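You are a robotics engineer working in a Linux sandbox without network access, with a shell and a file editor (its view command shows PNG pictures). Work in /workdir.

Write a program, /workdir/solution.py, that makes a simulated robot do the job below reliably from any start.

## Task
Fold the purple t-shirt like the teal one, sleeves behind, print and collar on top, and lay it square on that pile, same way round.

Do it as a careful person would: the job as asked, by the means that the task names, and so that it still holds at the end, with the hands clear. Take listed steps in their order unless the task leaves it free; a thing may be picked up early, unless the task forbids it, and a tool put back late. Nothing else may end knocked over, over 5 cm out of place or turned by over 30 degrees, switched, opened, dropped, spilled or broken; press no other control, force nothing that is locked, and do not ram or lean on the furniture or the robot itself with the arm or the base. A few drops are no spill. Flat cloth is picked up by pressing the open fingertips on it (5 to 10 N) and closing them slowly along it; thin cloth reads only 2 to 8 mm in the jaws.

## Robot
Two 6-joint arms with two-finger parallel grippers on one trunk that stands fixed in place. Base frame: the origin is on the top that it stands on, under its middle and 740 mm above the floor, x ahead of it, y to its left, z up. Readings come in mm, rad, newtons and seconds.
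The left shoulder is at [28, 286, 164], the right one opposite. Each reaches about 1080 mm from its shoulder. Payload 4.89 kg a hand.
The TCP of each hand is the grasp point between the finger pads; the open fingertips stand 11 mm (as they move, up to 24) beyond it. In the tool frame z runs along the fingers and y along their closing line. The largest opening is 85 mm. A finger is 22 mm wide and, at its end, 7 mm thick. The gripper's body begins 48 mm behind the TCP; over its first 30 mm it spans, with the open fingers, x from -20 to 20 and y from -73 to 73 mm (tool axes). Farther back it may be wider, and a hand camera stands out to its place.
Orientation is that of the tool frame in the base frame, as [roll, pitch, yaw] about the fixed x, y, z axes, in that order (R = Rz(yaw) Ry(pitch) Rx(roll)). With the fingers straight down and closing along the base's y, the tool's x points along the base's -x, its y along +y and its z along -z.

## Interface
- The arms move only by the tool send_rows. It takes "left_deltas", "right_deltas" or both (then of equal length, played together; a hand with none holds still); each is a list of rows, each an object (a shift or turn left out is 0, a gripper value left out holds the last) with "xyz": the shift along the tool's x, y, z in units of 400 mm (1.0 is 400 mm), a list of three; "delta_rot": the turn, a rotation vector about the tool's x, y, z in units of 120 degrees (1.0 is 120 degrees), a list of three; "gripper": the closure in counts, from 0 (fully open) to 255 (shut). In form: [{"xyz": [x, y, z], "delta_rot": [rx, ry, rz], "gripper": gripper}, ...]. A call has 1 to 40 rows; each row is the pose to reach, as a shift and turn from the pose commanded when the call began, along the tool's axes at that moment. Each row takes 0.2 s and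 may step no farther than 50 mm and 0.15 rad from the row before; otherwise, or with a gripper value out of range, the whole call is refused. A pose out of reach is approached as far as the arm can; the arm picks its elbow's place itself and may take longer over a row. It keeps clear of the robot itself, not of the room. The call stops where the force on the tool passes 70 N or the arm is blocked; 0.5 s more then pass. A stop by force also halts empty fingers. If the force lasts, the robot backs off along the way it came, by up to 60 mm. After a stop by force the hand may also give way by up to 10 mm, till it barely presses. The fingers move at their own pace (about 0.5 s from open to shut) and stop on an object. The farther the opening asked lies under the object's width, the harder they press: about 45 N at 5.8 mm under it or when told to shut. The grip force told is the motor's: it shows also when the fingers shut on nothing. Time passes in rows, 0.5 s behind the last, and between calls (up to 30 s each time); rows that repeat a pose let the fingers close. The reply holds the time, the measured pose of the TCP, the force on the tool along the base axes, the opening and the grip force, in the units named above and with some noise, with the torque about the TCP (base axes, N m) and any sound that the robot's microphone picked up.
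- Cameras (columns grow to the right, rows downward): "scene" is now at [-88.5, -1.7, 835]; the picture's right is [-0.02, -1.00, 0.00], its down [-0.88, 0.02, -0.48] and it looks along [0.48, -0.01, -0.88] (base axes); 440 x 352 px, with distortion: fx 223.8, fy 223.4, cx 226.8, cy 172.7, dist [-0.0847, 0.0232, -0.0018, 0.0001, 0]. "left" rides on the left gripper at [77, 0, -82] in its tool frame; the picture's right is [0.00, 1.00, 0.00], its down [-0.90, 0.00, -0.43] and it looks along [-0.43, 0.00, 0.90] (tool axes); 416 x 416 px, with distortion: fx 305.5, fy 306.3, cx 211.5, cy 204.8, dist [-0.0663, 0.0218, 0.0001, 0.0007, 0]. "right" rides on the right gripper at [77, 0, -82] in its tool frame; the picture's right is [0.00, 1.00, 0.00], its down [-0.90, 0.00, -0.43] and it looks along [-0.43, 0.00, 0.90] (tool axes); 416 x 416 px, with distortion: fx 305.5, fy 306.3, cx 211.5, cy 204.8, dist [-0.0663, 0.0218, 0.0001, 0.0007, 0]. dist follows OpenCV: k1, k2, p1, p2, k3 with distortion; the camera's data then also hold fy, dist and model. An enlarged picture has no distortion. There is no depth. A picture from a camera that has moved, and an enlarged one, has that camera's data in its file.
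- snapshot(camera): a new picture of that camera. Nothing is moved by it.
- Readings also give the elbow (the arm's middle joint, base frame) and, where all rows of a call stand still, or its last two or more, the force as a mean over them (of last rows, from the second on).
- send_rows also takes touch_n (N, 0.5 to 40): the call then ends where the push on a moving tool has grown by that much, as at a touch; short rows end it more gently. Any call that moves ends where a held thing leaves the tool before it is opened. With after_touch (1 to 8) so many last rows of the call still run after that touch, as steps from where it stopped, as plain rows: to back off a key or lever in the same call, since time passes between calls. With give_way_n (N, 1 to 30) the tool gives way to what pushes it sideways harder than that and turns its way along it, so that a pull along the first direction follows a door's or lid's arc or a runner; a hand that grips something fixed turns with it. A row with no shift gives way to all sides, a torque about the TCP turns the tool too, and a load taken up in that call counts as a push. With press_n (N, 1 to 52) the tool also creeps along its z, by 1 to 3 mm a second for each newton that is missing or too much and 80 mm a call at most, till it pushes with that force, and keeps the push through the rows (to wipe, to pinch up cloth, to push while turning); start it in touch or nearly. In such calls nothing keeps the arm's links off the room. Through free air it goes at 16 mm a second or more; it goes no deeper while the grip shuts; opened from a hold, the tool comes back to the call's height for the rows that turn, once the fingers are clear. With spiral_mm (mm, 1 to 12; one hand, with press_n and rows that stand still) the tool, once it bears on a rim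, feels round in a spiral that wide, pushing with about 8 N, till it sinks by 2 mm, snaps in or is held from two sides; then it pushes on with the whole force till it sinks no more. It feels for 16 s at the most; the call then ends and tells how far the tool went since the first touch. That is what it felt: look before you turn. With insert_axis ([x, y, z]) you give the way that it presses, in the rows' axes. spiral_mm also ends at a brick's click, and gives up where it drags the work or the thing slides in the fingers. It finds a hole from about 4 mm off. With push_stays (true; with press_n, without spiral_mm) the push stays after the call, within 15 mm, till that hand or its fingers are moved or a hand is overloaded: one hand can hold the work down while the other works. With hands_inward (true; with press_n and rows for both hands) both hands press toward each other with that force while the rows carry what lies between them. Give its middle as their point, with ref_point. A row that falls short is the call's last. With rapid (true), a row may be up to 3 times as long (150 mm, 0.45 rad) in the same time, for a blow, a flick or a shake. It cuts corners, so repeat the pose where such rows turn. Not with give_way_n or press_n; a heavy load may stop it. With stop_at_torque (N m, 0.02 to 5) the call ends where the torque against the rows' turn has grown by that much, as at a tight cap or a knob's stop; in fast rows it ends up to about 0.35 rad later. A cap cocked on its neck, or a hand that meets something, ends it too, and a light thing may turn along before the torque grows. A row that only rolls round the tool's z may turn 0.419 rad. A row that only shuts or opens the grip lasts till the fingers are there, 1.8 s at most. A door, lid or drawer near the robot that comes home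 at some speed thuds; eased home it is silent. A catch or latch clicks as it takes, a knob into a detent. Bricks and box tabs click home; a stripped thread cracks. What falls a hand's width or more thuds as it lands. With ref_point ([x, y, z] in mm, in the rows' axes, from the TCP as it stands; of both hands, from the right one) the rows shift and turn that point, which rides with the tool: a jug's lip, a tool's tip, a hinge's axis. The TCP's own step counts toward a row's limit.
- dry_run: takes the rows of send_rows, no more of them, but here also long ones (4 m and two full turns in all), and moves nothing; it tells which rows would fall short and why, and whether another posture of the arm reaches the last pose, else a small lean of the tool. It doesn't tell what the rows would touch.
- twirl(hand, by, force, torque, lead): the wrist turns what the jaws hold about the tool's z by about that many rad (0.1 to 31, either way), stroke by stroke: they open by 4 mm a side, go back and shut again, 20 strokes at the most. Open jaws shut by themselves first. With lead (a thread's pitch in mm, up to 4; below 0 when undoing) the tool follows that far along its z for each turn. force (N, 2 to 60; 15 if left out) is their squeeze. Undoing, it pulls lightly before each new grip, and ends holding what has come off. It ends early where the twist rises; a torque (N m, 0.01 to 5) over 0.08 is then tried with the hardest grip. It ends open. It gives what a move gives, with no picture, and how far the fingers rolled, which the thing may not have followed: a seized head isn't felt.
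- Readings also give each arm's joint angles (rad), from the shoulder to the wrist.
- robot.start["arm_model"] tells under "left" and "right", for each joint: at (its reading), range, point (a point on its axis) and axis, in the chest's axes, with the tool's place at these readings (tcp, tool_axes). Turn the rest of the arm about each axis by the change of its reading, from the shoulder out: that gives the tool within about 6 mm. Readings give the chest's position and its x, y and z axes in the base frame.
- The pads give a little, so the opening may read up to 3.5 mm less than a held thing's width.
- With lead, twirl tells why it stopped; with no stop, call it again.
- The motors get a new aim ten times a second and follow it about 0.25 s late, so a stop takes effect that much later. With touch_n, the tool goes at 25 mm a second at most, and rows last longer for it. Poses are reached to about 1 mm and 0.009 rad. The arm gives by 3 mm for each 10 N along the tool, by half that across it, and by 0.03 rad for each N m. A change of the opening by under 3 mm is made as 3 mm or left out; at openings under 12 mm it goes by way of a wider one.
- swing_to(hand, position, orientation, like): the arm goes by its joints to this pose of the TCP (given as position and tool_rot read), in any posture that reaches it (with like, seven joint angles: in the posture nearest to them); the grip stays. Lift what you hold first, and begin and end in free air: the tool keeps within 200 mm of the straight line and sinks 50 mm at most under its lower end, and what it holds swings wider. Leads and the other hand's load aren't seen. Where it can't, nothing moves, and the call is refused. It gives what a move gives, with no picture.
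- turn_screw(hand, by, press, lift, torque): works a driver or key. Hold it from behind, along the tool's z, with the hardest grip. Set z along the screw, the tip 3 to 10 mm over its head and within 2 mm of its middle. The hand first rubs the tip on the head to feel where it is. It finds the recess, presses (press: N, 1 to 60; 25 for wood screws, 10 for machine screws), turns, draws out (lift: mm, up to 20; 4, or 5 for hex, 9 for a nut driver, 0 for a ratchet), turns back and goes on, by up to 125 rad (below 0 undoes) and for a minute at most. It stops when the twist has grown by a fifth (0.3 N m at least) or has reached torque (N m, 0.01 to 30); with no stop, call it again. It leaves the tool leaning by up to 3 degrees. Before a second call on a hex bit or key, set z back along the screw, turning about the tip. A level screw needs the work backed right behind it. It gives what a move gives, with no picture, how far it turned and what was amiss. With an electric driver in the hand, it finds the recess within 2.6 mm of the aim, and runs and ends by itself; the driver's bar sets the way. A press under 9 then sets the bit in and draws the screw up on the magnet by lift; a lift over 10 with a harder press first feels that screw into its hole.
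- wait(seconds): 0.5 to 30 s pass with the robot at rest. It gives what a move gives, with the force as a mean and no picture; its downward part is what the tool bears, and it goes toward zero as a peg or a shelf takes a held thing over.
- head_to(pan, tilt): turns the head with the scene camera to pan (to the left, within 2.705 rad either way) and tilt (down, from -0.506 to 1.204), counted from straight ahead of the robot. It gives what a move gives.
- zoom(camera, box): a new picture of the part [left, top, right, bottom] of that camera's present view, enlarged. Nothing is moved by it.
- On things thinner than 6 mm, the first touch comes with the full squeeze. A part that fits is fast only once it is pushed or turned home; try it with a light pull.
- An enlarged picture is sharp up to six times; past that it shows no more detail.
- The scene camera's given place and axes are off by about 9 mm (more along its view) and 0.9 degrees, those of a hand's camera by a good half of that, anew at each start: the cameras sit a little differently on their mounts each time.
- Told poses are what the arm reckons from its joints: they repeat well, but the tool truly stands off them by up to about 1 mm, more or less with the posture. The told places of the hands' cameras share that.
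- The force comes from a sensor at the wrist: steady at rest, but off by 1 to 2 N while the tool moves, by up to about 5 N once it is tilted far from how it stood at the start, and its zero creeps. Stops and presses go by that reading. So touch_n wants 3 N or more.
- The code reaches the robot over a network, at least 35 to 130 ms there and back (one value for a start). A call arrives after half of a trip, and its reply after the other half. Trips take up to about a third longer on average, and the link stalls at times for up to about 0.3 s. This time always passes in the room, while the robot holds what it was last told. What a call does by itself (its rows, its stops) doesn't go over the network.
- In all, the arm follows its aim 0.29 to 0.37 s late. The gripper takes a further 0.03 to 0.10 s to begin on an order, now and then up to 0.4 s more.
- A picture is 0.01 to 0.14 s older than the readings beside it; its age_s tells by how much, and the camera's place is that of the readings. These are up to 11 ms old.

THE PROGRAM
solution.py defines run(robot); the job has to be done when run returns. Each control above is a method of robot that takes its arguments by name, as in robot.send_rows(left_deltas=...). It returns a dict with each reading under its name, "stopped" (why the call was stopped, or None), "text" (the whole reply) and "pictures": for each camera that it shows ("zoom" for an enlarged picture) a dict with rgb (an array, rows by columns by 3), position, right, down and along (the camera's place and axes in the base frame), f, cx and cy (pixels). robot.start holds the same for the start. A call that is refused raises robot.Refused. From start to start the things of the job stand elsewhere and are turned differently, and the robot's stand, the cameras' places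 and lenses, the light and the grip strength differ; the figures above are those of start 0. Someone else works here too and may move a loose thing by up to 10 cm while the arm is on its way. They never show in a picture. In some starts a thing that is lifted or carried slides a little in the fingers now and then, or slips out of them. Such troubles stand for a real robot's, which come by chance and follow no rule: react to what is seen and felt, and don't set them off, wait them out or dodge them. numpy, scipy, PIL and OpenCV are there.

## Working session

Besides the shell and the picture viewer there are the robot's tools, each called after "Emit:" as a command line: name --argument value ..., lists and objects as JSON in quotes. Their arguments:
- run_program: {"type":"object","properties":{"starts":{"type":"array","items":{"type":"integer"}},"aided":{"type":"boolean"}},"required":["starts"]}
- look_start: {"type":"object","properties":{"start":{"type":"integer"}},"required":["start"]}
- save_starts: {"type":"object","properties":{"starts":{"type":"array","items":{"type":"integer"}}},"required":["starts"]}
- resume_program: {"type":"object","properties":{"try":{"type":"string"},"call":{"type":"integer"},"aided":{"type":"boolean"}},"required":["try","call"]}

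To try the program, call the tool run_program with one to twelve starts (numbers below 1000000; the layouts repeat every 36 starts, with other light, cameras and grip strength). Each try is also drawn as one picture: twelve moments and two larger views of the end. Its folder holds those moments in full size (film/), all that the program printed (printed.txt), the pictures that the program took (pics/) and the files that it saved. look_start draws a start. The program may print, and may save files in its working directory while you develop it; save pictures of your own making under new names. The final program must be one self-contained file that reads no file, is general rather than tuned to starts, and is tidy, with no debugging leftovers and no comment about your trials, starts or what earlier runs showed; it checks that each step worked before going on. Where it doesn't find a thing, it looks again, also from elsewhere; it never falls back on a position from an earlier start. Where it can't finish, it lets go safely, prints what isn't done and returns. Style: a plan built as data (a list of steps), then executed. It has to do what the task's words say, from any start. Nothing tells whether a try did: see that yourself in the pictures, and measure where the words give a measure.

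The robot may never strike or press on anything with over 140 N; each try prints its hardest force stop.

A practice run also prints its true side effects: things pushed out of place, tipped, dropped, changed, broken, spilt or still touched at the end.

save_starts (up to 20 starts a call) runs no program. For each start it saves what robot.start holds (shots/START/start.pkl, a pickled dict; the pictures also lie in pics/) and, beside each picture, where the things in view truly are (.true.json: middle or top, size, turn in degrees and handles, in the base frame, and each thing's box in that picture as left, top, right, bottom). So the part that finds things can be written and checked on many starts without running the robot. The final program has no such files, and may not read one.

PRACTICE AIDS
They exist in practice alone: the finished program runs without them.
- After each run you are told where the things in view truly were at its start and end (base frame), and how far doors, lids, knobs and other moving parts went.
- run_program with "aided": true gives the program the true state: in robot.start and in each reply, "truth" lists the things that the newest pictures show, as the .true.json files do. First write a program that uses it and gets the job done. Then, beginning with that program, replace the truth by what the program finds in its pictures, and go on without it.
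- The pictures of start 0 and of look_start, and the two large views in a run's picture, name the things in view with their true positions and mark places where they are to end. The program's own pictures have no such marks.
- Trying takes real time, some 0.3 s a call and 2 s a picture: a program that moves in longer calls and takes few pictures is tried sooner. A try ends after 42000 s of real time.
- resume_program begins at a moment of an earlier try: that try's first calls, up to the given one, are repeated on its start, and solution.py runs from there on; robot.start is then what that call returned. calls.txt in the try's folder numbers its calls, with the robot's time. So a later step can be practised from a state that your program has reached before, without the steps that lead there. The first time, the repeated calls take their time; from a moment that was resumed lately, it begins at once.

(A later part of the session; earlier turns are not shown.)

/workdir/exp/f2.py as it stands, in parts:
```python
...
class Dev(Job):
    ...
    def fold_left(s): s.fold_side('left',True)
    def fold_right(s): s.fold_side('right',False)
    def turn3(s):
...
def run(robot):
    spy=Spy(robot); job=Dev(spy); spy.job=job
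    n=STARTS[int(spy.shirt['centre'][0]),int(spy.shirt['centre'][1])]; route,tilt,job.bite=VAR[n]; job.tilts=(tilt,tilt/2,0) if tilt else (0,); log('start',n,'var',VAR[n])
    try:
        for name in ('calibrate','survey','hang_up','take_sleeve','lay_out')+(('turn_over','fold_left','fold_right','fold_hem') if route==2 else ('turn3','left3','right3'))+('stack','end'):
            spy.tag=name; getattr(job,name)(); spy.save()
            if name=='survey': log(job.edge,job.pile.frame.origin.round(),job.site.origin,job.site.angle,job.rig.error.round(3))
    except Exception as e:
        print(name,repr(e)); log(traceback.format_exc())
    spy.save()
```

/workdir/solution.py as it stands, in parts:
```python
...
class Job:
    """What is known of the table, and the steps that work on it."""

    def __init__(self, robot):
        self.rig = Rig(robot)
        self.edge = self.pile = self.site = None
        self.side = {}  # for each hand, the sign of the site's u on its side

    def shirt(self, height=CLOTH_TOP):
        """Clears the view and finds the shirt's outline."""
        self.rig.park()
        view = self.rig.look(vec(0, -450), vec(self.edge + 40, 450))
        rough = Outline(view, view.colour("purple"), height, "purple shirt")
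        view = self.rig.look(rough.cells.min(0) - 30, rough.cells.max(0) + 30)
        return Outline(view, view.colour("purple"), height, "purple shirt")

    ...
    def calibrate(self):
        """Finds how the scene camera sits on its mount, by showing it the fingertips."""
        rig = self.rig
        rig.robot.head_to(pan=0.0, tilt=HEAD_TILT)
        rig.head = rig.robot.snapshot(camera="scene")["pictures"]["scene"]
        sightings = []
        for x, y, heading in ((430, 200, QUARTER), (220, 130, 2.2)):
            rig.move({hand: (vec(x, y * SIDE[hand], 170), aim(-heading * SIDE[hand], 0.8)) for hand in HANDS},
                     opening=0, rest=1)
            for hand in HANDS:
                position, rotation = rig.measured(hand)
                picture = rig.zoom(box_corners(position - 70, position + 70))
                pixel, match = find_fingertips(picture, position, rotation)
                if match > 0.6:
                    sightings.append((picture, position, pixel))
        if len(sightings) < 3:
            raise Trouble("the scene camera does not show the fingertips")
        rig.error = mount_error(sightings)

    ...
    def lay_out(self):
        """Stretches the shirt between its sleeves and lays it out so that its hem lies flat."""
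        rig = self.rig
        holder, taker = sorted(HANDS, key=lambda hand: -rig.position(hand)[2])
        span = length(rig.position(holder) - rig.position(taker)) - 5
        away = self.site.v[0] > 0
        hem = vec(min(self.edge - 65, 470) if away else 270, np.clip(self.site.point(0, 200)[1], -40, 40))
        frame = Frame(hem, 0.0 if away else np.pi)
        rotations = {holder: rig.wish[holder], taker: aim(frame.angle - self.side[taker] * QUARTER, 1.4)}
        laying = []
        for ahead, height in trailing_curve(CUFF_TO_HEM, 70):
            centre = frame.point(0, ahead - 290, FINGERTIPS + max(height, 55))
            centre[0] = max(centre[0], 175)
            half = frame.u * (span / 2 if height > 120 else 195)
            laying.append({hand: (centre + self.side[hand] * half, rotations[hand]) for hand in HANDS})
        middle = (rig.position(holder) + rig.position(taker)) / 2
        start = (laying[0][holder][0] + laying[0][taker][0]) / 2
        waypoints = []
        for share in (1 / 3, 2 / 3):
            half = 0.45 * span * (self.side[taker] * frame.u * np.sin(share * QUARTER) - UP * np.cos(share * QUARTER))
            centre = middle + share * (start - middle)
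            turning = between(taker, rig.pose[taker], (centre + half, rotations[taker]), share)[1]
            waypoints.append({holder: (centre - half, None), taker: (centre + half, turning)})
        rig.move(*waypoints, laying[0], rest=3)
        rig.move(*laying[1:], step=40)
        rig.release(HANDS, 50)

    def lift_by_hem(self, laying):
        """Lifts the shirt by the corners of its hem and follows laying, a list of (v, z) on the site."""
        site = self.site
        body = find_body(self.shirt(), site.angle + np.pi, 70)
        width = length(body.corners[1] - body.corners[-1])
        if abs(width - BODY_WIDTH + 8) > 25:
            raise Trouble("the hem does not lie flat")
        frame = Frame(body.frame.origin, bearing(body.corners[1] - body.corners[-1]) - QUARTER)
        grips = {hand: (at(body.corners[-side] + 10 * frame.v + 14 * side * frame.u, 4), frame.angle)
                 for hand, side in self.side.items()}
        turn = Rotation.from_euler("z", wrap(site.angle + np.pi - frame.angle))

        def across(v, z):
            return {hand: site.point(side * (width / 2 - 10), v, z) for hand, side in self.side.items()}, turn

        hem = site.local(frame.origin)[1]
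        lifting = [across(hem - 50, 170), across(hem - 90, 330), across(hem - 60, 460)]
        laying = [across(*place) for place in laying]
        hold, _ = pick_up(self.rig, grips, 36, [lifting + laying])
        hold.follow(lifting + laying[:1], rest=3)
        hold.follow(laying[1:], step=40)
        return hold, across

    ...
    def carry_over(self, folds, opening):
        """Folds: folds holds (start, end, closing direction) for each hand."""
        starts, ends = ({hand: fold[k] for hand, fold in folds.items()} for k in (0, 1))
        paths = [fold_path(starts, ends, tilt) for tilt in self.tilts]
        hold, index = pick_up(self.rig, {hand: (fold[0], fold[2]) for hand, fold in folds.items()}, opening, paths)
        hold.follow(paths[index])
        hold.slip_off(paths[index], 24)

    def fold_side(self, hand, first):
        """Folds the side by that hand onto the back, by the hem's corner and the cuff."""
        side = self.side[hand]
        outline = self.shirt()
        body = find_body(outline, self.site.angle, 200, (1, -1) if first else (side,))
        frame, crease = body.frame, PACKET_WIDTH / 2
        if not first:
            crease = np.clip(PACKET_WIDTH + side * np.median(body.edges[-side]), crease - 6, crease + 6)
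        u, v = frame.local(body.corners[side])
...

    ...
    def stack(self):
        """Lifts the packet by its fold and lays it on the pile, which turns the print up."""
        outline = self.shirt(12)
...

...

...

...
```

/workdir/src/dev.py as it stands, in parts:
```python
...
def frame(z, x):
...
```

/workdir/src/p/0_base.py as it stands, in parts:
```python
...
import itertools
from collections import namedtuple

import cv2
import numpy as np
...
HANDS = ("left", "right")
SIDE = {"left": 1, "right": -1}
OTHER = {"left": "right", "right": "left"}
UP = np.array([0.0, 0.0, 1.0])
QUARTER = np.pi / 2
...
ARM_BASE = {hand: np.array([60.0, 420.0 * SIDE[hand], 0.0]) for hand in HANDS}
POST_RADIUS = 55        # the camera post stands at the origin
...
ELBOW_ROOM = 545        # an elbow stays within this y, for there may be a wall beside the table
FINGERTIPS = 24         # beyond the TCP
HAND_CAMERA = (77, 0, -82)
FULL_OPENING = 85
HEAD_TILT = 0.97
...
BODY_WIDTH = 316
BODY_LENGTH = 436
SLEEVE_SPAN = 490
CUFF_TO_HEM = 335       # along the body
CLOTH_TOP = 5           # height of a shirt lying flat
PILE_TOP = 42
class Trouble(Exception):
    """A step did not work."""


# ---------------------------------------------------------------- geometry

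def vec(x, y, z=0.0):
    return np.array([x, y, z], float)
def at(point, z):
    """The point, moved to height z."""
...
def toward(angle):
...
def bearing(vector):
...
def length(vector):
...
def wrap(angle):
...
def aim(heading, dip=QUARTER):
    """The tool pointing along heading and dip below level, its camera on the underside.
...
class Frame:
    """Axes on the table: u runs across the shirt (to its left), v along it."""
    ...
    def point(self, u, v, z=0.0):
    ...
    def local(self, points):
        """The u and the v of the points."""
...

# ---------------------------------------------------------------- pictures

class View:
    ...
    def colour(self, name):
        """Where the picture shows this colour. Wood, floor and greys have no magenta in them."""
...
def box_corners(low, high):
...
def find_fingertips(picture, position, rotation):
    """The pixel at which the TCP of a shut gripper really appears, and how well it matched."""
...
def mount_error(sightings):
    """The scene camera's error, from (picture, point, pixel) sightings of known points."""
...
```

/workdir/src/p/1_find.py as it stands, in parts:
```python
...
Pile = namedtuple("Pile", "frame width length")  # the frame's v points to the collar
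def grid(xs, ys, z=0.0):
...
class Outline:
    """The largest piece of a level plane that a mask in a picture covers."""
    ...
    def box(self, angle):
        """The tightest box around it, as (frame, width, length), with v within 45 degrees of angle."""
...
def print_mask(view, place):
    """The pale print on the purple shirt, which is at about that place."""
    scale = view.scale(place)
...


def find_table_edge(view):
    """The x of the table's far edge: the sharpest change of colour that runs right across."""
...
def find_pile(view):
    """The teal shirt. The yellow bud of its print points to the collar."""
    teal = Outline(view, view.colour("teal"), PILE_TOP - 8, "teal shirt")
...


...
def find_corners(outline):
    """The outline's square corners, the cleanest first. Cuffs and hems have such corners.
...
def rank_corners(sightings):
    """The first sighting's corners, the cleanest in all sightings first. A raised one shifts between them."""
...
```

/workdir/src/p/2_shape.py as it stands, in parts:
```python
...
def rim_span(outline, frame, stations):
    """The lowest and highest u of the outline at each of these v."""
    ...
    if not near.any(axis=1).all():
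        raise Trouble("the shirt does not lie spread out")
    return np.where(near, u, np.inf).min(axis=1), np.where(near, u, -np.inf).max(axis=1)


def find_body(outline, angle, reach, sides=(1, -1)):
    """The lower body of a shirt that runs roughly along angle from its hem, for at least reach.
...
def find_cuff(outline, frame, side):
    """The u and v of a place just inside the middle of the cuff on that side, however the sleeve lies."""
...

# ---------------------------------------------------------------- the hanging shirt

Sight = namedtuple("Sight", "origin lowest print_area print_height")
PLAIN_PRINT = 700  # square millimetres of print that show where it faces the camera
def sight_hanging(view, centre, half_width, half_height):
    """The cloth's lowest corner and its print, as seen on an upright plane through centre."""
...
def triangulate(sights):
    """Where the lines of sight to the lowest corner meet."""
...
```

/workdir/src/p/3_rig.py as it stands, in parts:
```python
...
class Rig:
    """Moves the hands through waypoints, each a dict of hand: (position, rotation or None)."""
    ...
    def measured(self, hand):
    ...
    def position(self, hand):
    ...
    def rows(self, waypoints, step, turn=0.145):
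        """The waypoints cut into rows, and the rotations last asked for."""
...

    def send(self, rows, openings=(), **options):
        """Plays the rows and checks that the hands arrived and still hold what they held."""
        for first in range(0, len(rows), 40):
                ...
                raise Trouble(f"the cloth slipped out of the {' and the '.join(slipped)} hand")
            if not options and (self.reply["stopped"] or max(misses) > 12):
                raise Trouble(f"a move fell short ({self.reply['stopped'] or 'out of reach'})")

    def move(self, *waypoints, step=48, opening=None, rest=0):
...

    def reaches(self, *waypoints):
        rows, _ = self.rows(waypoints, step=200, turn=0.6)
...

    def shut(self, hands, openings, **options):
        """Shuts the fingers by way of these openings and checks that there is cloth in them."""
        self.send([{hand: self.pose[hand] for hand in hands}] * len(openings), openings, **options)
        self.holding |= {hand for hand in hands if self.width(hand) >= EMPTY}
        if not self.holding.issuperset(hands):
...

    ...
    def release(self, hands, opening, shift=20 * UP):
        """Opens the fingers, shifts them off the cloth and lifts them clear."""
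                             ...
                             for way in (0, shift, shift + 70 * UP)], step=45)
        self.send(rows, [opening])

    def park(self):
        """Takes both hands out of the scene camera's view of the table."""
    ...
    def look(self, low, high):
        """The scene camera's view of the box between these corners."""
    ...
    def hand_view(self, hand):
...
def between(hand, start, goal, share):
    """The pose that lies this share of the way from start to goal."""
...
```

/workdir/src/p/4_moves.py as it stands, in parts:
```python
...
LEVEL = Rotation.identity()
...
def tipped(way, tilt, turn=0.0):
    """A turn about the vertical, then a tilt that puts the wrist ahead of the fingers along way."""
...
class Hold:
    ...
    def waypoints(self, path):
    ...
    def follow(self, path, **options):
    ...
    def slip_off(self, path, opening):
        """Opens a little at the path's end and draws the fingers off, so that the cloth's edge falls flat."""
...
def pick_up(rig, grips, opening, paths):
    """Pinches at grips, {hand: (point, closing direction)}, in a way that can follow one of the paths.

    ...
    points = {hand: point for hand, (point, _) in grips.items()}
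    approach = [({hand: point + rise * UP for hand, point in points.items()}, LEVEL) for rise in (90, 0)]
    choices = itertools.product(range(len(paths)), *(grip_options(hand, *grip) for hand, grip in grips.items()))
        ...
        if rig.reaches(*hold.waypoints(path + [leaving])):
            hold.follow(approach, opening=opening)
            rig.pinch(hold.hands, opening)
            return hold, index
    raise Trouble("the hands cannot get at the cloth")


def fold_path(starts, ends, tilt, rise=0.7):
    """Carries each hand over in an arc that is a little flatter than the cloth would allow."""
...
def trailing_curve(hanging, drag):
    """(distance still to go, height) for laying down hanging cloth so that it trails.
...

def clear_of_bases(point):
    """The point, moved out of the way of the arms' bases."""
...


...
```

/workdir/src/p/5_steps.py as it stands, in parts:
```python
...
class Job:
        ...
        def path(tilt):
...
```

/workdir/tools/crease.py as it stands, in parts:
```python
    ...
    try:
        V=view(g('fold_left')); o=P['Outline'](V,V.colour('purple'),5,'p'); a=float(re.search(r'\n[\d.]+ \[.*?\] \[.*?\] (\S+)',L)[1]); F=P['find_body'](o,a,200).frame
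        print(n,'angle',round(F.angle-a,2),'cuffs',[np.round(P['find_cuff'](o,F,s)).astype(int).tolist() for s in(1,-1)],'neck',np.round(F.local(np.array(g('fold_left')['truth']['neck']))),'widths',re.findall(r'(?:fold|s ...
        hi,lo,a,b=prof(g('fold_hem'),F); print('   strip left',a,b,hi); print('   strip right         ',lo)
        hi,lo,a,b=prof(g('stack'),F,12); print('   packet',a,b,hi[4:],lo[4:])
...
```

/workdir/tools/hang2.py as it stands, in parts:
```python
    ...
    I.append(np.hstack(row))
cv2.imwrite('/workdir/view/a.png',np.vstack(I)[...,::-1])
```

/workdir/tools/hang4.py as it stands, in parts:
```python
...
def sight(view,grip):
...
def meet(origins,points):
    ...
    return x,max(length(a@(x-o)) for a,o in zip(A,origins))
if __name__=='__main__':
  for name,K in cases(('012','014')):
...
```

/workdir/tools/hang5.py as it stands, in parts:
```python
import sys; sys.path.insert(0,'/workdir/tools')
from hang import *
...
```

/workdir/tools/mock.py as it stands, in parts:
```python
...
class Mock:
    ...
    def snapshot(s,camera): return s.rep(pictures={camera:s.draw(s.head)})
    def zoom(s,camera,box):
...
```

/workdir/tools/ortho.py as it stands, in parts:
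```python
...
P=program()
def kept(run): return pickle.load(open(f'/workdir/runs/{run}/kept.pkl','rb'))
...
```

```bash
cd /workdir; python3 - <<'E'
s=open('src/p/0_base.py').read()
s=s.replace('''SLEEVE_SPAN = 490
''','')
open('src/p/0_base.py','w').write(s)

s=open('src/p/3_rig.py').read()
s=s.replace('''    def send(self, rows, openings=(), **options):
        """Plays the rows and checks that the hands arrived and still hold what they held."""''','''    def send(self, rows, openings=(), must_arrive=True, **options):
        """Plays the rows and checks that the hands still hold what they held, and arrived."""''')
s=s.replace('''            if not options and (self.reply["stopped"] or max(misses) > 12):''','''            if must_arrive and (self.reply["stopped"] or max(misses) > 12):''')
s=s.replace('''    def reaches(self, *waypoints):''','''    def touch_down(self, waypoint):
        """Lowers the hands to the waypoint, or gently onto what they meet."""
        rows, self.wish = self.rows([waypoint], step=20)
        self.send(rows, must_arrive=False, touch_n=8)
        if any(self.position(hand)[2] > position[2] + 28 for hand, (position, _) in waypoint.items()):
            raise Trouble("something is in the fingers' way")

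    def reaches(self, *waypoints):''')
s=s.replace('''        self.send([{hand: self.pose[hand] for hand in hands}] * len(openings), openings, **options)
''','''        self.send([{hand: self.pose[hand] for hand in hands}] * len(openings), openings, False, **options)
''')
s=s.replace('''        self.send(rows, [opening])

    def park''','''        self.send(rows, [opening], must_arrive=False)

    def park''')
open('src/p/3_rig.py','w').write(s)

s=open('src/p/4_moves.py').read()
s=s.replace("FINGERTIPS = 24  # beyond the TCP\n","")
s=s.replace("for rise in (90, 0)]","for rise in (90, 42, 0)]")
s=s.replace('''            hold.follow(approach, opening=opening)
''','''            hold.follow(approach[:-1], opening=opening)
            rig.touch_down(*hold.waypoints(approach[-1:]))
''')
a=s.index('def clear_of_bases')
s=s[:a]+'''def off_pile(pile, points):
    """How far the points lie outside the pile, seen from above."""
    u, v = pile.frame.local(points)
    u, v = np.abs(u) - pile.width / 2, np.abs(v) - pile.length / 2
    return np.hypot(np.maximum(u, 0), np.maximum(v, 0)) + np.minimum(np.maximum(u, v), 0)


def choose_site(edge, pile, hem_first):
    """Where the shirt can lie flat, face down: a frame from the middle of its hem to its collar."""
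    half = [(0, 0), (75, 0), (152, 0), (152, 70), (152, 140), (152, 210), (152, 270), (190, 240),
            (215, 280), (232, 305), (190, 365), (132, 395), (52, 430)]
    shape = np.array(half + [(-u, v) for u, v in half[1:]] + [(0, 100), (0, 200), (0, 300)], float)
    if hem_first:
        shape[:, 1] = np.maximum(shape[:, 1], 420 - shape[:, 1])
    natural = 0.0 if pile.frame.v[0] < 0 else np.pi
    origins = grid(np.arange(-120.0, edge - 50, 8), np.arange(-240.0, 241, 8)).reshape(-1, 1, 3)
    best = None
    for angle in natural + np.radians(np.arange(-24, 25, 4)):
        points = origins + shape[:, :1] * toward(angle + QUARTER) + shape[:, 1:] * toward(angle)
        crowding = [(points[..., 0] - edge + 15, 4 if hem_first else 1), (55 - off_pile(pile, points), 3),
                    (np.abs(points[..., 1]) - 400, 2), (POST_RADIUS + 45 - np.linalg.norm(points, axis=-1), 30)]
        crowding += [(215 - np.linalg.norm(points - base, axis=-1), 10) for base in ARM_BASE.values()]
        cost = sum(weight * np.maximum(depth, 0).sum(1) for depth, weight in crowding)
        cost += 200 * abs(angle - natural) + 0.1 * np.linalg.norm(points.mean(1) - vec(390, 0), axis=-1)
        if best is None or cost.min() < best[0]:
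            best = cost.min(), Frame(origins[cost.argmin(), 0], angle)
    return best[1]
'''
open('src/p/4_moves.py','w').write(s)
E
cat > tools/sites.py <<'E'
import sys; sys.path.insert(0,'/workdir/tools')
from ortho import *
globals().update({k:v for k,v in P.items() if not k.startswith('__')})
PILES={0:(256,260,77),1:(305,244,109),2:(125,217,106),3:(292,219,121),4:(259,283,76),5:(287,246,102),6:(216,180,69),7:(222,130,80),8:(283,285,70),9:(240,256,79),10:(286,277,112),11:(265,300,70),12:(207,218,71),13:(205,220,93),14:(314,315,70),15:(200,218,85),16:(303,352,116),17:(319,313,105),18:(269,-278,-121),19:(294,344,73),20:(421,305,89),21:(250,-232,-107),22:(285,262,77),23:(273,276,104),24:(307,328,100),25:(299,276,82),26:(297,379,60),27:(326,311,113),28:(250,330,70),29:(241,245,91),30:(208,208,61),31:(302,304,106),32:(40,216,93),33:(324,418,88),34:(318,381,82),35:(230,201,74)}
EDGE=[550,562,448,486,634,546,484,460,630,564,610,570,444,462,620,390,508,512,648,504,600,646,605,586,546,600,494,564,484,405,505,540,350,490,564,510]
HALF=[(152,0),(152,240),(183,235),(230,302),(132,395),(52,430)]
if __name__=='__main__':
  I=[]
  for n in range(36):
    x,y,a=PILES[n]; pile=Pile(Frame(vec(x,y),np.radians(a+90)),180,220); hf=EDGE[n]<int(sys.argv[1])
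    S=choose_site(EDGE[n],pile,hf); im=np.full((200,280,3),40,np.uint8); px=lambda p:(int(140-p[1]/4),int(175-p[0]/4))
    cv2.rectangle(im,px((EDGE[n],560)),px((-100,-560)),(70,100,140),-1)
    for b,r in ((vec(0,0),55),(ARM_BASE['left'],76),(ARM_BASE['right'],76)): cv2.circle(im,px(b),r//4,(200,200,200),-1)
    cv2.fillPoly(im,[np.array([px(pile.frame.point(u,v)) for u,v in((-94,-114),(94,-114),(94,114),(-94,114))])],(140,140,40))
    pts=[S.point(u,max(v,208) if hf else v) for u,v in HALF+[(-u,v) for u,v in HALF[::-1]]]
    cv2.polylines(im,[np.array([px(p) for p in pts])],True,(255,120,200),2)
    cv2.putText(im,f'{n} {S.origin[0]:.0f},{S.origin[1]:.0f} {np.degrees(S.angle):.0f} gap {off_pile(pile,np.array(pts)).min():.0f}',(2,12),0,0.42,(0,255,255),1); I.append(im)
  cv2.imwrite('/workdir/view/a.png',np.vstack([np.hstack(I[i:i+6]) for i in range(0,36,6)]))
E
python3 tools/sites.py 475
```

```text
(no output)
```

View /workdir/view/a.png

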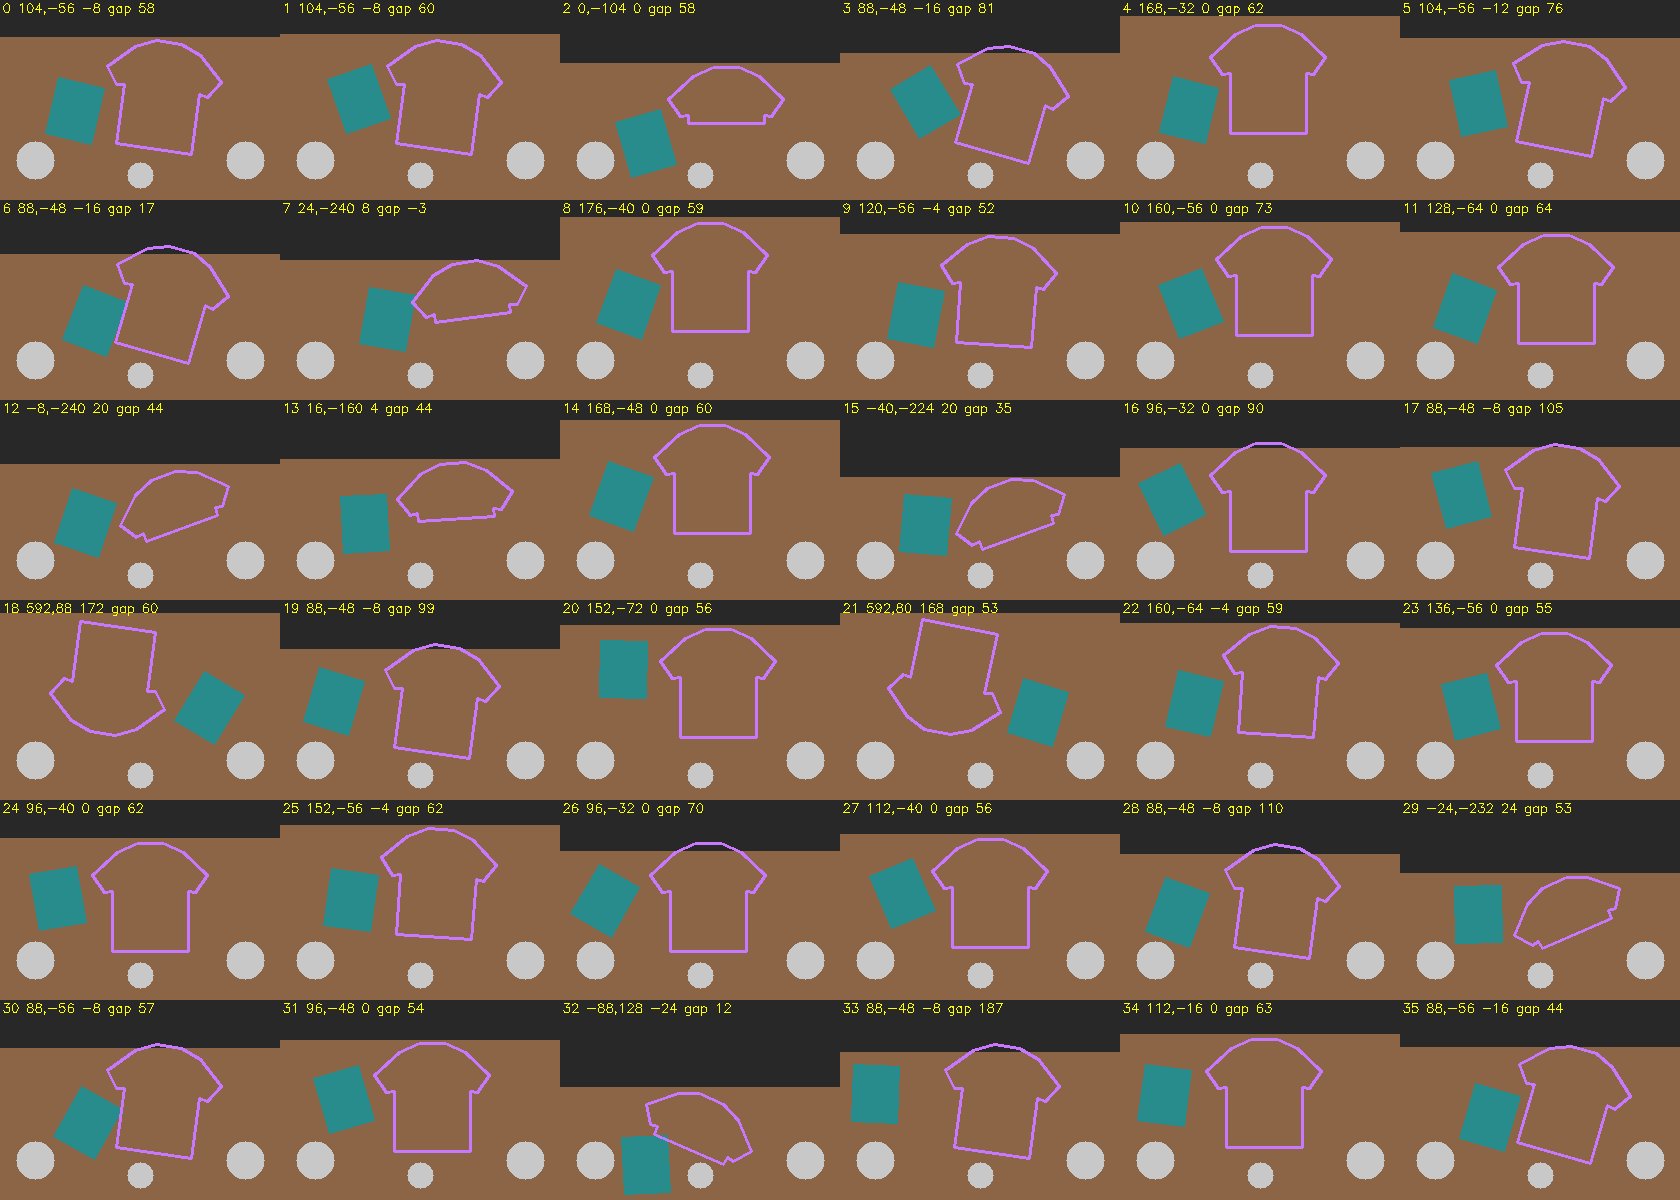

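```bash
cd /workdir; cat > src/p/5_steps.py <<'E'

# ---------------------------------------------------------------- the steps

PACKET_WIDTH = 186
PACKET_LENGTH = 228
SIDE_GAP = 66  # from the packet's middle line to each hand


class Job:
    """What is known of the table, and the steps that work on it."""

    def __init__(self, robot):
        self.rig = Rig(robot)
        self.edge = self.pile = self.site = None
        self.hem_first = False
        self.side = {}       # for each hand, the sign of the site's u on its side
        self.holder = None   # the hand that the shirt hangs from
        self.cuff = None     # where to pick the shirt up, if that is known
        self.outline = self.body = None
        self.tries = 0       # how often the present step has failed

    # ---- looking

    def look_at_pile(self):
        view = self.rig.look(vec(-100, -560), vec(self.edge, 560))
        rough = Outline(view, view.colour("teal"), PILE_TOP, "teal shirt")
        return find_pile(self.rig.look(rough.cells.min(0) - 50, rough.cells.max(0) + 50))

    def follow_pile(self):
        """Takes note of where the pile is now, if all of it can be seen."""
        with suppress(Trouble):
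            pile = self.look_at_pile()
            if abs(pile.width - self.pile.width) < 10 and abs(pile.length - self.pile.length) < 10:
                self.pile = pile

    def look_at_shirt(self, height=CLOTH_TOP):
        """Clears the view and finds the shirt's outline."""
        self.rig.park()
        view = self.rig.look(vec(0, -520), vec(self.edge + 40, 520))
        rough = Outline(view, view.colour("purple"), height, "purple shirt")
        view = self.rig.look(rough.cells.min(0) - 30, rough.cells.max(0) + 30)
        self.outline = Outline(view, view.colour("purple"), height, "purple shirt")
        return self.outline

    def calibrate(self):
        """Finds how the scene camera sits on its mount, by showing it the fingertips."""
        rig = self.rig
        rig.robot.head_to(pan=0.0, tilt=HEAD_TILT)
        rig.head = rig.robot.snapshot(camera="scene")["pictures"]["scene"]
        sightings = []
        for x, y, heading in ((430, 200, QUARTER), (220, 130, 2.2)):
            rig.move({hand: (vec(x, y * SIDE[hand], 170 + 30 * self.tries), aim(-heading * SIDE[hand], 0.8))
                      for hand in HANDS}, opening=0, rest=1)
            for hand in HANDS:
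                position, rotation = rig.measured(hand)
                picture = rig.zoom(box_corners(position - 70, position + 70))
                pixel, match = find_fingertips(picture, position, rotation)
                if match > 0.6:
                    sightings.append((picture, position, pixel))
        if len(sightings) < 3:
            raise Trouble("the scene camera does not show the fingertips")
        rig.error = mount_error(sightings)

    def survey(self):
        self.rig.park()
        self.edge = find_table_edge(self.rig.look(vec(240, -300), vec(770, 300)))
        self.pile = self.look_at_pile()
        self.hem_first = self.edge < 475
        self.site = choose_site(self.edge, self.pile, self.hem_first)
        self.side = {hand: SIDE[hand] * int(np.sign(self.site.u[1])) for hand in HANDS}
        self.holder = min(HANDS, key=self.side.get)

    # ---- spreading the shirt

    def hanging_pose(self, hand, spin=0.0):
        return vec(min(370, self.edge - 110), 60 * SIDE[hand], 620), aim(SIDE[hand] * (spin - 0.35))

    def watching_pose(self, hand, heading):
        """The free hand's pose for looking at the hanging shirt's lower end."""
        heading *= -SIDE[hand]
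        camera = self.hanging_pose(OTHER[hand])[0] - 330 * toward(heading) - 330 * UP
        return camera - aim(heading, 0.55).apply(HAND_CAMERA), aim(heading, 0.55)

    def find_grips(self):
        """Places to pick the shirt up by, cuffs first, as (point, closing direction)."""
        rig, hand = self.rig, self.holder
        outline = self.look_at_shirt(3)
        sightings = [find_corners(outline)]
        for shift in (50, -50):
            above = vec(max(outline.middle[0] - 23, 170), np.clip(outline.middle[1] + shift * SIDE[hand], -200, 200), 370)
            rig.move({hand: (above, aim(0)), OTHER[hand]: self.watching_pose(OTHER[hand], 2.0)},
                     opening=FULL_OPENING, rest=1)
            with suppress(Trouble):
                view = rig.hand_view(hand)
                sightings.append(find_corners(Outline(view, view.colour("purple"), 3, "purple shirt")))
        corners = rank_corners(sightings)
        if self.cuff is not None:
            corners.sort(key=lambda corner: length(corner.point - self.cuff))
        grips = [(corner.point + 38 * corner.edge + (6 + 4 * self.tries) * corner.inward, bearing(corner.inward))
                 for corner in corners]
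        grips.append((outline.middle, QUARTER))
        return [(at(point, 3 if off_pile(self.pile, point) > 0 else PILE_TOP + 15), closing)
                for point, closing in grips
                if point[0] < self.edge - 20 and not -20 < off_pile(self.pile, point) < 35]

    def hang_up(self):
        """Lifts the shirt by one place, so that it hangs free."""
        rig, hand = self.rig, self.holder
        for point, closing in self.find_grips():
            with suppress(OutOfReach):
                pick_up(rig, {hand: (point, closing)}, 45, [[]])
                rig.move({hand: (at(point, 240), None)},
                         {hand: self.hanging_pose(hand), OTHER[hand]: self.watching_pose(OTHER[hand], 1.6)}, rest=12)
                self.cuff = None
                return
        raise Trouble("the hand cannot get at the shirt")

    def look_round(self):
        """The free hand's sights of the hanging shirt, from its side round toward the front."""
        hand, sights = OTHER[self.holder], []
        for heading in (1.6, 2.05, 2.5):
            self.rig.move({hand: self.watching_pose(hand, heading)}, opening=FULL_OPENING, rest=1)
            sights.append(sight_hanging(self.rig.hand_view(hand), self.rig.position(self.holder) - 350 * UP, 200, 250))
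        return sights

    def face_print(self):
        """Spins the hanging shirt till its print faces the free hand. The best sights of it."""
        holder, spin, untried = self.holder, 0.0, [2.1, -2.1]
        for _ in range(5):
            sights = self.look_round()
            areas = [sight.print_area for sight in sights]
            if np.median(areas) > PLAIN_PRINT:
                return [sight for sight in sights if sight.print_area > PLAIN_PRINT]
            if max(areas) > 0:
                spin = np.clip(spin + 0.7 * np.sign(areas[0] - areas[2]), -2.7, 2.7)
            elif untried:
                spin = untried.pop(0)
            else:
                break
            self.spin_to(spin)
        return self.look_round()

    def spin_to(self, spin):
        holder, taker = self.holder, OTHER[self.holder]
        self.rig.move({holder: self.hanging_pose(holder, 0.5 * spin)},
                      {holder: self.hanging_pose(holder, spin), taker: self.watching_pose(taker, 1.6)}, rest=12)

    def take_lowest(self, sights):
        """The free hand takes the lowest corner that it has seen. Whether it got it."""
        rig, hand = self.rig, OTHER[self.holder]
        grip, tip = rig.position(self.holder), triangulate(sights)
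        if length(at(tip - grip, 0)) > 130 or tip[2] < 50:
            return False
        heading = -SIDE[hand] * np.clip(-SIDE[hand] * bearing(grip - tip), 1.6, 2.35)
        rotation = aim(heading, np.interp(tip[2], (70, 140), (0.85, 0.55)))
        rig.move({hand: (tip + 25 * UP - 90 * toward(heading), rotation)}, opening=76, rest=1)
        with suppress(Trouble):
            tip = triangulate(sights + 2 * [sight_hanging(rig.hand_view(hand), tip + 10 * UP, 30, 50)])
        rig.move({hand: (tip + 25 * UP, rotation)}, step=35)
        with suppress(Trouble):
            rig.shut([hand], [0])
            return True
        rig.move({hand: (tip + 25 * UP - 120 * toward(heading), rotation)}, opening=FULL_OPENING, rest=8)
        return False

    def hand_over(self):
        """The lower hand rises and the upper one lets go, so that the shirt hangs the other way."""
        rig, old, new = self.rig, self.holder, OTHER[self.holder]
        x = rig.position(old)[0]
        rig.move({old: (vec(x, 200 * SIDE[old], 450), aim(0)), new: (vec(x, 150 * SIDE[new], 400), aim(0))},
                 {old: (vec(x, 220 * SIDE[old], 380), None), new: self.hanging_pose(new)})
        rig.release([old], 60, vec(40, 30 * SIDE[old]))
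        self.holder = new
        rig.move({old: self.watching_pose(old, 1.6)}, rest=12)

    def take_sleeves(self):
        """Gets a sleeve into each hand.

        Whatever the shirt hangs by, its lowest corner is a sleeve or a corner of the hem, and under
        a corner of the hem it is a sleeve. Held by a sleeve, it has the print halfway down, and the
        other sleeve under the print.
        """
        for _ in range(6):
            sights = self.face_print()
            top = self.rig.position(self.holder)[2]
            by_sleeve = all(160 < top - sight.print_height < 255 for sight in sights)
            if self.take_lowest(sights):
                if by_sleeve and top - self.rig.position(OTHER[self.holder])[2] > 400:
                    return
                self.hand_over()
        raise Trouble("the hands did not get both sleeves")

    def lay_out(self):
        """Stretches the shirt between its sleeves and lays it out so that its hem lies flat."""
        rig, holder, taker = self.rig, self.holder, OTHER[self.holder]
        span = length(rig.position(holder) - rig.position(taker)) - 5
        away = self.site.v[0] > 0
        hem = vec(min(self.edge - 65, 470) if away else 270, np.clip(self.site.point(0, 200)[1], -70, 70))
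        frame = Frame(hem, 0.0 if away else np.pi)
        rotations = {holder: rig.wish[holder], taker: aim(-SIDE[taker] * QUARTER, 1.4)}
        laying = []
        for ahead, height in trailing_curve(CUFF_TO_HEM, 70):
            centre = frame.point(0, ahead - 290, FINGERTIPS + max(height, 55))
            centre[0] = max(centre[0], 175)
            half = frame.u * (span / 2 if height > 120 else 195)
            laying.append({hand: (centre + self.side[hand] * half, rotations[hand]) for hand in HANDS})
        middle = (rig.position(holder) + rig.position(taker)) / 2
        start = (laying[0][holder][0] + laying[0][taker][0]) / 2
        waypoints = []
        for share in (1 / 3, 2 / 3):
            half = 0.45 * span * (self.side[taker] * frame.u * np.sin(share * QUARTER) - UP * np.cos(share * QUARTER))
            centre = middle + share * (start - middle)
            turning = between(taker, rig.pose[taker], (centre + half, rotations[taker]), share)[1]
            waypoints.append({holder: (centre - half, None), taker: (centre + half, turning)})
        rig.move(*waypoints, laying[0], rest=3)
        rig.move(*laying[1:], step=40)
        rig.release(HANDS, 50)

    def check_hem(self):
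        self.body = find_body(self.look_at_shirt(), np.pi if self.site.v[0] > 0 else 0.0, 70)
        if abs(length(self.body.corners[1] - self.body.corners[-1]) - BODY_WIDTH + 8) > 25:
            raise Trouble("the hem does not lie flat")

    def turn_over(self):
        """Lifts the shirt by the corners of its hem and lays it on its face, on the site."""
        self.follow_pile()
        site = self.site = choose_site(self.edge, self.pile, self.hem_first)
        corners = self.body.corners
        width = length(corners[1] - corners[-1])
        frame = Frame(self.body.frame.origin, bearing(corners[1] - corners[-1]) - QUARTER)
        grips = {hand: (self.off_the_pile(at(corners[-side], 4) + (10 + 4 * self.tries) * frame.v + 14 * side * frame.u,
                                          side * frame.u, 24), frame.angle)
                 for hand, side in self.side.items()}
        gap = length(grips["left"][0] - grips["right"][0]) + 8
        turn = Rotation.from_euler("z", wrap(site.angle + np.pi - frame.angle))

        def across(v, z):
            middle = site.point(0, v, z)
            middle[0] = max(middle[0], 100)
            return {hand: middle + side * gap / 2 * site.u for hand, side in self.side.items()}, turn

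        hem = site.local(frame.origin)[1]
        lifting = [across(hem - 50, 170), across(hem - 90, 330), across(hem - 60, 460)]
        laying = [across(22 + ahead, 8 + height) for ahead, height in trailing_curve(BODY_LENGTH - 26, 60)]
        hold, _ = pick_up(self.rig, grips, 36, [lifting + laying])
        hold.follow(lifting + laying[:1], rest=3)
        hold.follow(laying[1:], step=40)
        self.rig.release(HANDS, 32)

    def check_spread(self):
        outline = self.look_at_shirt()
        body = self.body = find_body(outline, self.site.angle, 200)
        if np.abs(body.edges[1] - body.edges[-1] - BODY_WIDTH).max() > 30:
            raise Trouble("the shirt does not lie spread out")
        cuffs = {side: body.frame.point(*find_cuff(outline, body.frame, side)) for side in (1, -1)}
        if print_mask(outline.view, outline.middle).any():
            self.cuff = cuffs[self.side[OTHER[self.holder]]]
            raise Trouble("the shirt lies face up, so the hands have to swap sleeves")

    # ---- folding

    def off_the_pile(self, point, way, room):
        """The point, moved along way till the fingers have that much room beside the pile."""
        for _ in range(10):
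            if off_pile(self.pile, point) < room:
                point = point + 4 * way
        return point

    def carry_over(self, folds, opening):
        """Folds: folds holds (start, end, closing direction) for each hand."""
        starts, ends = ({hand: fold[k] for hand, fold in folds.items()} for k in (0, 1))
        paths = [fold_path(starts, ends, tilt) for tilt in (0.5, 0.25, 0.0)]
        hold, index = pick_up(self.rig, {hand: (fold[0], fold[2]) for hand, fold in folds.items()}, opening, paths)
        hold.follow(paths[index])
        hold.slip_off(paths[index], 24)

    def fold_side(self, hand, crease, height):
        """Folds the side by that hand onto the back, by the hem's corner and the cuff."""
        side, frame = self.side[hand], self.body.frame
        self.follow_pile()

        def mirrored(u, v, axis, z):
            start = self.off_the_pile(frame.point(u - 5 * side * self.tries, v, 4), -side * frame.u, 45)
            return start, frame.point(2 * side * axis - frame.local(start)[0], v, z), frame.angle + QUARTER

        corner = mirrored(side * (BODY_WIDTH / 2 - 13), frame.local(self.body.corners[side])[1] + 15, 86, 10)
        sleeve = mirrored(*find_cuff(self.outline, frame, side), crease + 6, height)
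        near, far = sorted((corner, sleeve), key=lambda fold: fold[0][0])
        self.carry_over({hand: near, OTHER[hand]: far}, 32)

    def fold_left(self):
        self.fold_side("left", PACKET_WIDTH / 2, 14)

    def check_left(self):
        side = self.side["left"]
        self.body = find_body(self.look_at_shirt(), self.site.angle, 200, (-side,))
        folded = side * self.body.edges[side]
        if folded.min() < 65 or (side * self.body.frame.local(self.outline.rim)[0]).max() > 118:
            raise Trouble("the left side is not folded in")

    def fold_right(self):
        side = self.side["left"]
        first = side * rim_span(self.outline, self.body.frame, np.arange(220.0, 320.0, 10.0))[side > 0].mean()
        self.fold_side("right", np.clip(PACKET_WIDTH - first, 87, 99), 22)

    def check_strip(self):
        self.body = find_body(self.look_at_shirt(8), self.site.angle, 330)
        widths = self.body.edges[1] - self.body.edges[-1]
        if widths.min() < 135 or np.ptp(self.body.frame.local(self.outline.rim)[0]) > PACKET_WIDTH + 32:
            raise Trouble("the sides are not folded in")

    def fold_hem(self):
        """Folds the hem up over the shoulders. Picking the packet up will draw it back a little."""
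        frame = self.body.frame
        top = min(frame.local(self.outline.rim)[1].max(), BODY_LENGTH + 15)
        if frame.point(0, top)[0] > self.edge - 10:
            top = BODY_LENGTH + 4
        self.carry_over({hand: (frame.point(side * SIDE_GAP, frame.local(self.body.corners[side])[1] + 10 + 4 * self.tries, 7),
                                frame.point(side * SIDE_GAP, top - 4, 20), frame.angle)
                         for hand, side in self.side.items()}, 40)

    def check_packet(self):
        _, width, depth = self.look_at_shirt(12).box(self.site.angle)
        if abs(width - PACKET_WIDTH - 5) > 30 or abs(depth - PACKET_LENGTH) > 40:
            raise Trouble("the shirt is not folded to the size of the pile")

    def stack(self):
        """Lifts the packet by its fold and lays it on the pile, which turns the print up."""
        frame = find_fold(self.outline, self.site.angle)
        grips = {hand: (frame.point(side * SIDE_GAP, 11, 12), frame.angle) for hand, side in self.side.items()}
        hanging = PACKET_LENGTH - 25

        def path(tilt):
            pile = self.pile.frame
            change = tipped(-pile.v, tilt, wrap(pile.angle + np.pi - frame.angle))
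            lifting = [({hand: frame.point(side * SIDE_GAP, v, z) for hand, side in self.side.items()}, LEVEL)
                       for v, z in ((50, 130), (110, hanging + 115))]
            curve = [(hanging + 45, hanging + 50)] + trailing_curve(hanging, 25)[1:]
            return lifting + [({hand: pile.point(-side * SIDE_GAP, 31 - PACKET_LENGTH / 2 + ahead, PILE_TOP + 12 + height)
                                for hand, side in self.side.items()}, change) for ahead, height in curve]

        tilts = 0.6, 0.3, 0.0
        hold, index = pick_up(self.rig, grips, 46, [path(tilt) for tilt in tilts])
        hold.follow(path(tilts[index])[:2], rest=1)
        self.follow_pile()
        laying = path(tilts[index])[2:]
        hold.follow(laying[:1], step=40, rest=3)
        hold.follow(laying[1:], step=30)
        hold.slip_off(laying, 28)

    def check_pile(self):
        outline = self.look_at_shirt(PILE_TOP + 20)
        u, v = self.pile.frame.local(outline.rim)
        misses = np.array([u.max(), -u.min(), v.max(), -v.min()]) - np.repeat([PACKET_WIDTH, PACKET_LENGTH], 2) / 2
        if np.abs(misses).max() > 32:
            raise Trouble("the shirt does not lie square on the pile")
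        if not print_mask(outline.view, outline.middle).any():
            raise Trouble("the print does not show on top")

    def let_go(self):
        """Lays down whatever the hands hold, over the table, and leaves them open and clear of it."""
        rig, hands = self.rig, sorted(self.rig.holding)
        if hands:
            middle = np.mean([rig.position(hand) for hand in hands], axis=0)
            if middle[2] > 70:
                shift = at(self.site.point(0, 260), middle[2]) - middle
                with suppress(Trouble):
                    rig.move({hand: (rig.position(hand) + shift, None) for hand in hands},
                             {hand: (at(rig.position(hand) + shift, 100), None) for hand in hands})
        low = [hand for hand in HANDS if hand in hands or rig.position(hand)[2] < 160]
        if low:
            rig.release(low, 40)
E
cat > src/p/6_plan.py <<'E'


# ---------------------------------------------------------------- the plan

Step = namedtuple("Step", "name action back_to")  # where to go on from when the step fails

SETBACKS = 10
PLAN = [
    Step("calibrate the scene camera", Job.calibrate, Job.calibrate),
    Step("find the pile and room to fold", Job.survey, Job.calibrate),
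    Step("hang the shirt from one hand", Job.hang_up, Job.hang_up),
    Step("take it by both sleeves", Job.take_sleeves, Job.hang_up),
    Step("lay it out", Job.lay_out, Job.hang_up),
    Step("see the hem lie flat", Job.check_hem, Job.hang_up),
    Step("turn it onto its face", Job.turn_over, Job.check_hem),
    Step("see it lie spread", Job.check_spread, Job.hang_up),
    Step("fold in the left side", Job.fold_left, Job.check_spread),
    Step("see the left side folded", Job.check_left, Job.hang_up),
    Step("fold in the right side", Job.fold_right, Job.check_left),
    Step("see both sides folded", Job.check_strip, Job.hang_up),
    Step("fold up the hem", Job.fold_hem, Job.check_strip),
    Step("see the packet's size", Job.check_packet, Job.hang_up),
    Step("lay it on the pile", Job.stack, Job.check_packet),
    Step("see it lie square, print up", Job.check_pile, Job.hang_up),
]


def run(robot):
    job = Job(robot)
    actions = [step.action for step in PLAN]
    index, failures = 0, []
    while index < len(PLAN):
        step = PLAN[index]
        job.tries = min(failures.count(step), 3)
        try:
            step.action(job)
            index += 1
        except (Trouble, robot.Refused) as trouble:
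            print(f"Could not {step.name}: {trouble}.")
            with suppress(Trouble, robot.Refused):
                job.let_go()
            failures.append(step)
            if len(failures) > SETBACKS:
                print("Not done: " + "; ".join(step.name for step in PLAN[index:]) + ".")
                return
            index = actions.index(step.back_to)
    print("The purple t-shirt lies folded on the pile.")
E
python3 - <<'E'
s=open('src/p/0_base.py').read()
s=s.replace("from collections import namedtuple\n","from collections import namedtuple\nfrom contextlib import suppress\n")
s=s.replace('''    """A step did not work."""
''','''    """A step did not work."""


class OutOfReach(Trouble):
    """The arms cannot do it that way; nothing was moved."""
''')
open('src/p/0_base.py','w').write(s)
s=open('src/p/4_moves.py').read()
s=s.replace('raise Trouble("the hands cannot get at the cloth")','raise OutOfReach("the hands cannot get at the cloth")')
open('src/p/4_moves.py','w').write(s)
s=open('src/p/2_shape.py').read()
s=s.replace('''

# ---------------------------------------------------------------- the hanging shirt''','''

def find_fold(outline, angle):
    """A frame from the middle of the packet's folded end to its collar, which lies roughly along angle."""
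    frame, _, depth = outline.box(angle)
    frame = Frame(frame.point(0, -depth / 2), frame.angle)
    u, v = frame.local(outline.rim)
    end = (np.abs(u) < 70) & (v < 40)
    slope, offset = np.polyfit(u[end], v[end], 1)
    low, high = rim_span(outline, frame, np.arange(20.0, 80.0, 10.0))
    return Frame(frame.point(np.mean(low + high) / 2, offset), frame.angle - np.arctan(slope))


# ---------------------------------------------------------------- the hanging shirt''')
open('src/p/2_shape.py','w').write(s)
E
cat > tools/chk.py <<'E'
import sys; sys.path.insert(0,'/workdir/tools')
from ortho import *
globals().update({k:v for k,v in P.items() if not k.startswith('__')})
def O(k,h):
    V=view(k); return Outline(V,V.colour('purple'),h,'p')
for n in (0,9,20,3,12,5,1):
    K=kept(f'014_start{n}'); Z=lambda t,i=1:[k for k in K if k['tag']==t and k['cam']=='zscene'][i]
    try:
        o=O(Z('turn_over'),5); b=find_body(o,np.pi,70); print(n,'hem',round(length(b.corners[1]-b.corners[-1])),'print',print_mask(o.view,o.middle).sum(),end=' | ')
        o=O(Z('fold_left'),5); b=find_body(o,-0.1,200); w=b.edges[1]-b.edges[-1]; print('spread',w.min().round(),w.max().round(),print_mask(o.view,o.middle).sum(),end=' | ')
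        o=O(Z('fold_right'),5); b=find_body(o,-0.1,200,(-1,)); print('left',b.edges[1].min().round(),b.frame.local(o.rim)[0].max().round(),end=' | ')
        o=O(Z('fold_hem'),8); b=find_body(o,-0.1,330); w=b.edges[1]-b.edges[-1]; print('strip',w.min().round(),np.ptp(b.frame.local(o.rim)[0]).round(),end=' | ')
        o=O(Z('stack'),12); f,w,d=o.box(-0.1); g=find_fold(o,-0.1); print('packet',round(w),round(d),round(g.angle-f.angle,3),np.round(f.local(g.origin)),end=' | ')
        o=O(K[-1],62); pile=find_pile(view([k for k in K if k['tag']=='survey'][-1])); u,v=pile.frame.local(o.rim); print('pile',(np.array([u.max(),-u.min(),v.max(),-v.min()])-[93,93,114,114]).round(),print_mask(o.view,o.middle).sum())
    except Exception as e: print(repr(e))
E
python3 tools/chk.py
```

```text
0 hem 305 print 1508 | spread 312.0 315.0 0 | left 82.0 90.0 | strip 161.0 183.0 | packet 181 217 0.003 [   1. -107.] | pile [22.  6.  9.  7.] 3198
9 hem 301 print 1385 | spread 303.0 309.0 0 | left 82.0 92.0 | strip 164.0 183.0 | packet 189 209 -0.033 [   0. -102.] | pile [16. -2. -7.  1.] 2728
20 hem 296 print 1820 | spread 309.0 312.0 0 | left 85.0 91.0 | strip 159.0 181.0 | packet 183 220 0.016 [   1. -109.] | pile [ 2.  3. 28.  8.] 3449
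3 hem 297 print 1087 | spread 312.0 317.0 0 | left 86.0 94.0 | strip 148.0 179.0 | packet 190 212 -0.009 [  -0. -104.] | pile [ 7.  3. 34. -1.] 3471
12 hem 296 print 1417 | spread 296.0 314.0 0 | left 85.0 89.0 | strip 148.0 179.0 | packet 180 199 -0.011 [ -0. -98.] | pile [12.  4.  6.  3.] 2917
5 hem 304 print 1513 | spread 312.0 315.0 0 | IndexError('list index out of range')
1 hem 296 print 985 | spread 310.0 316.0 0 | IndexError('list index out of range')
```

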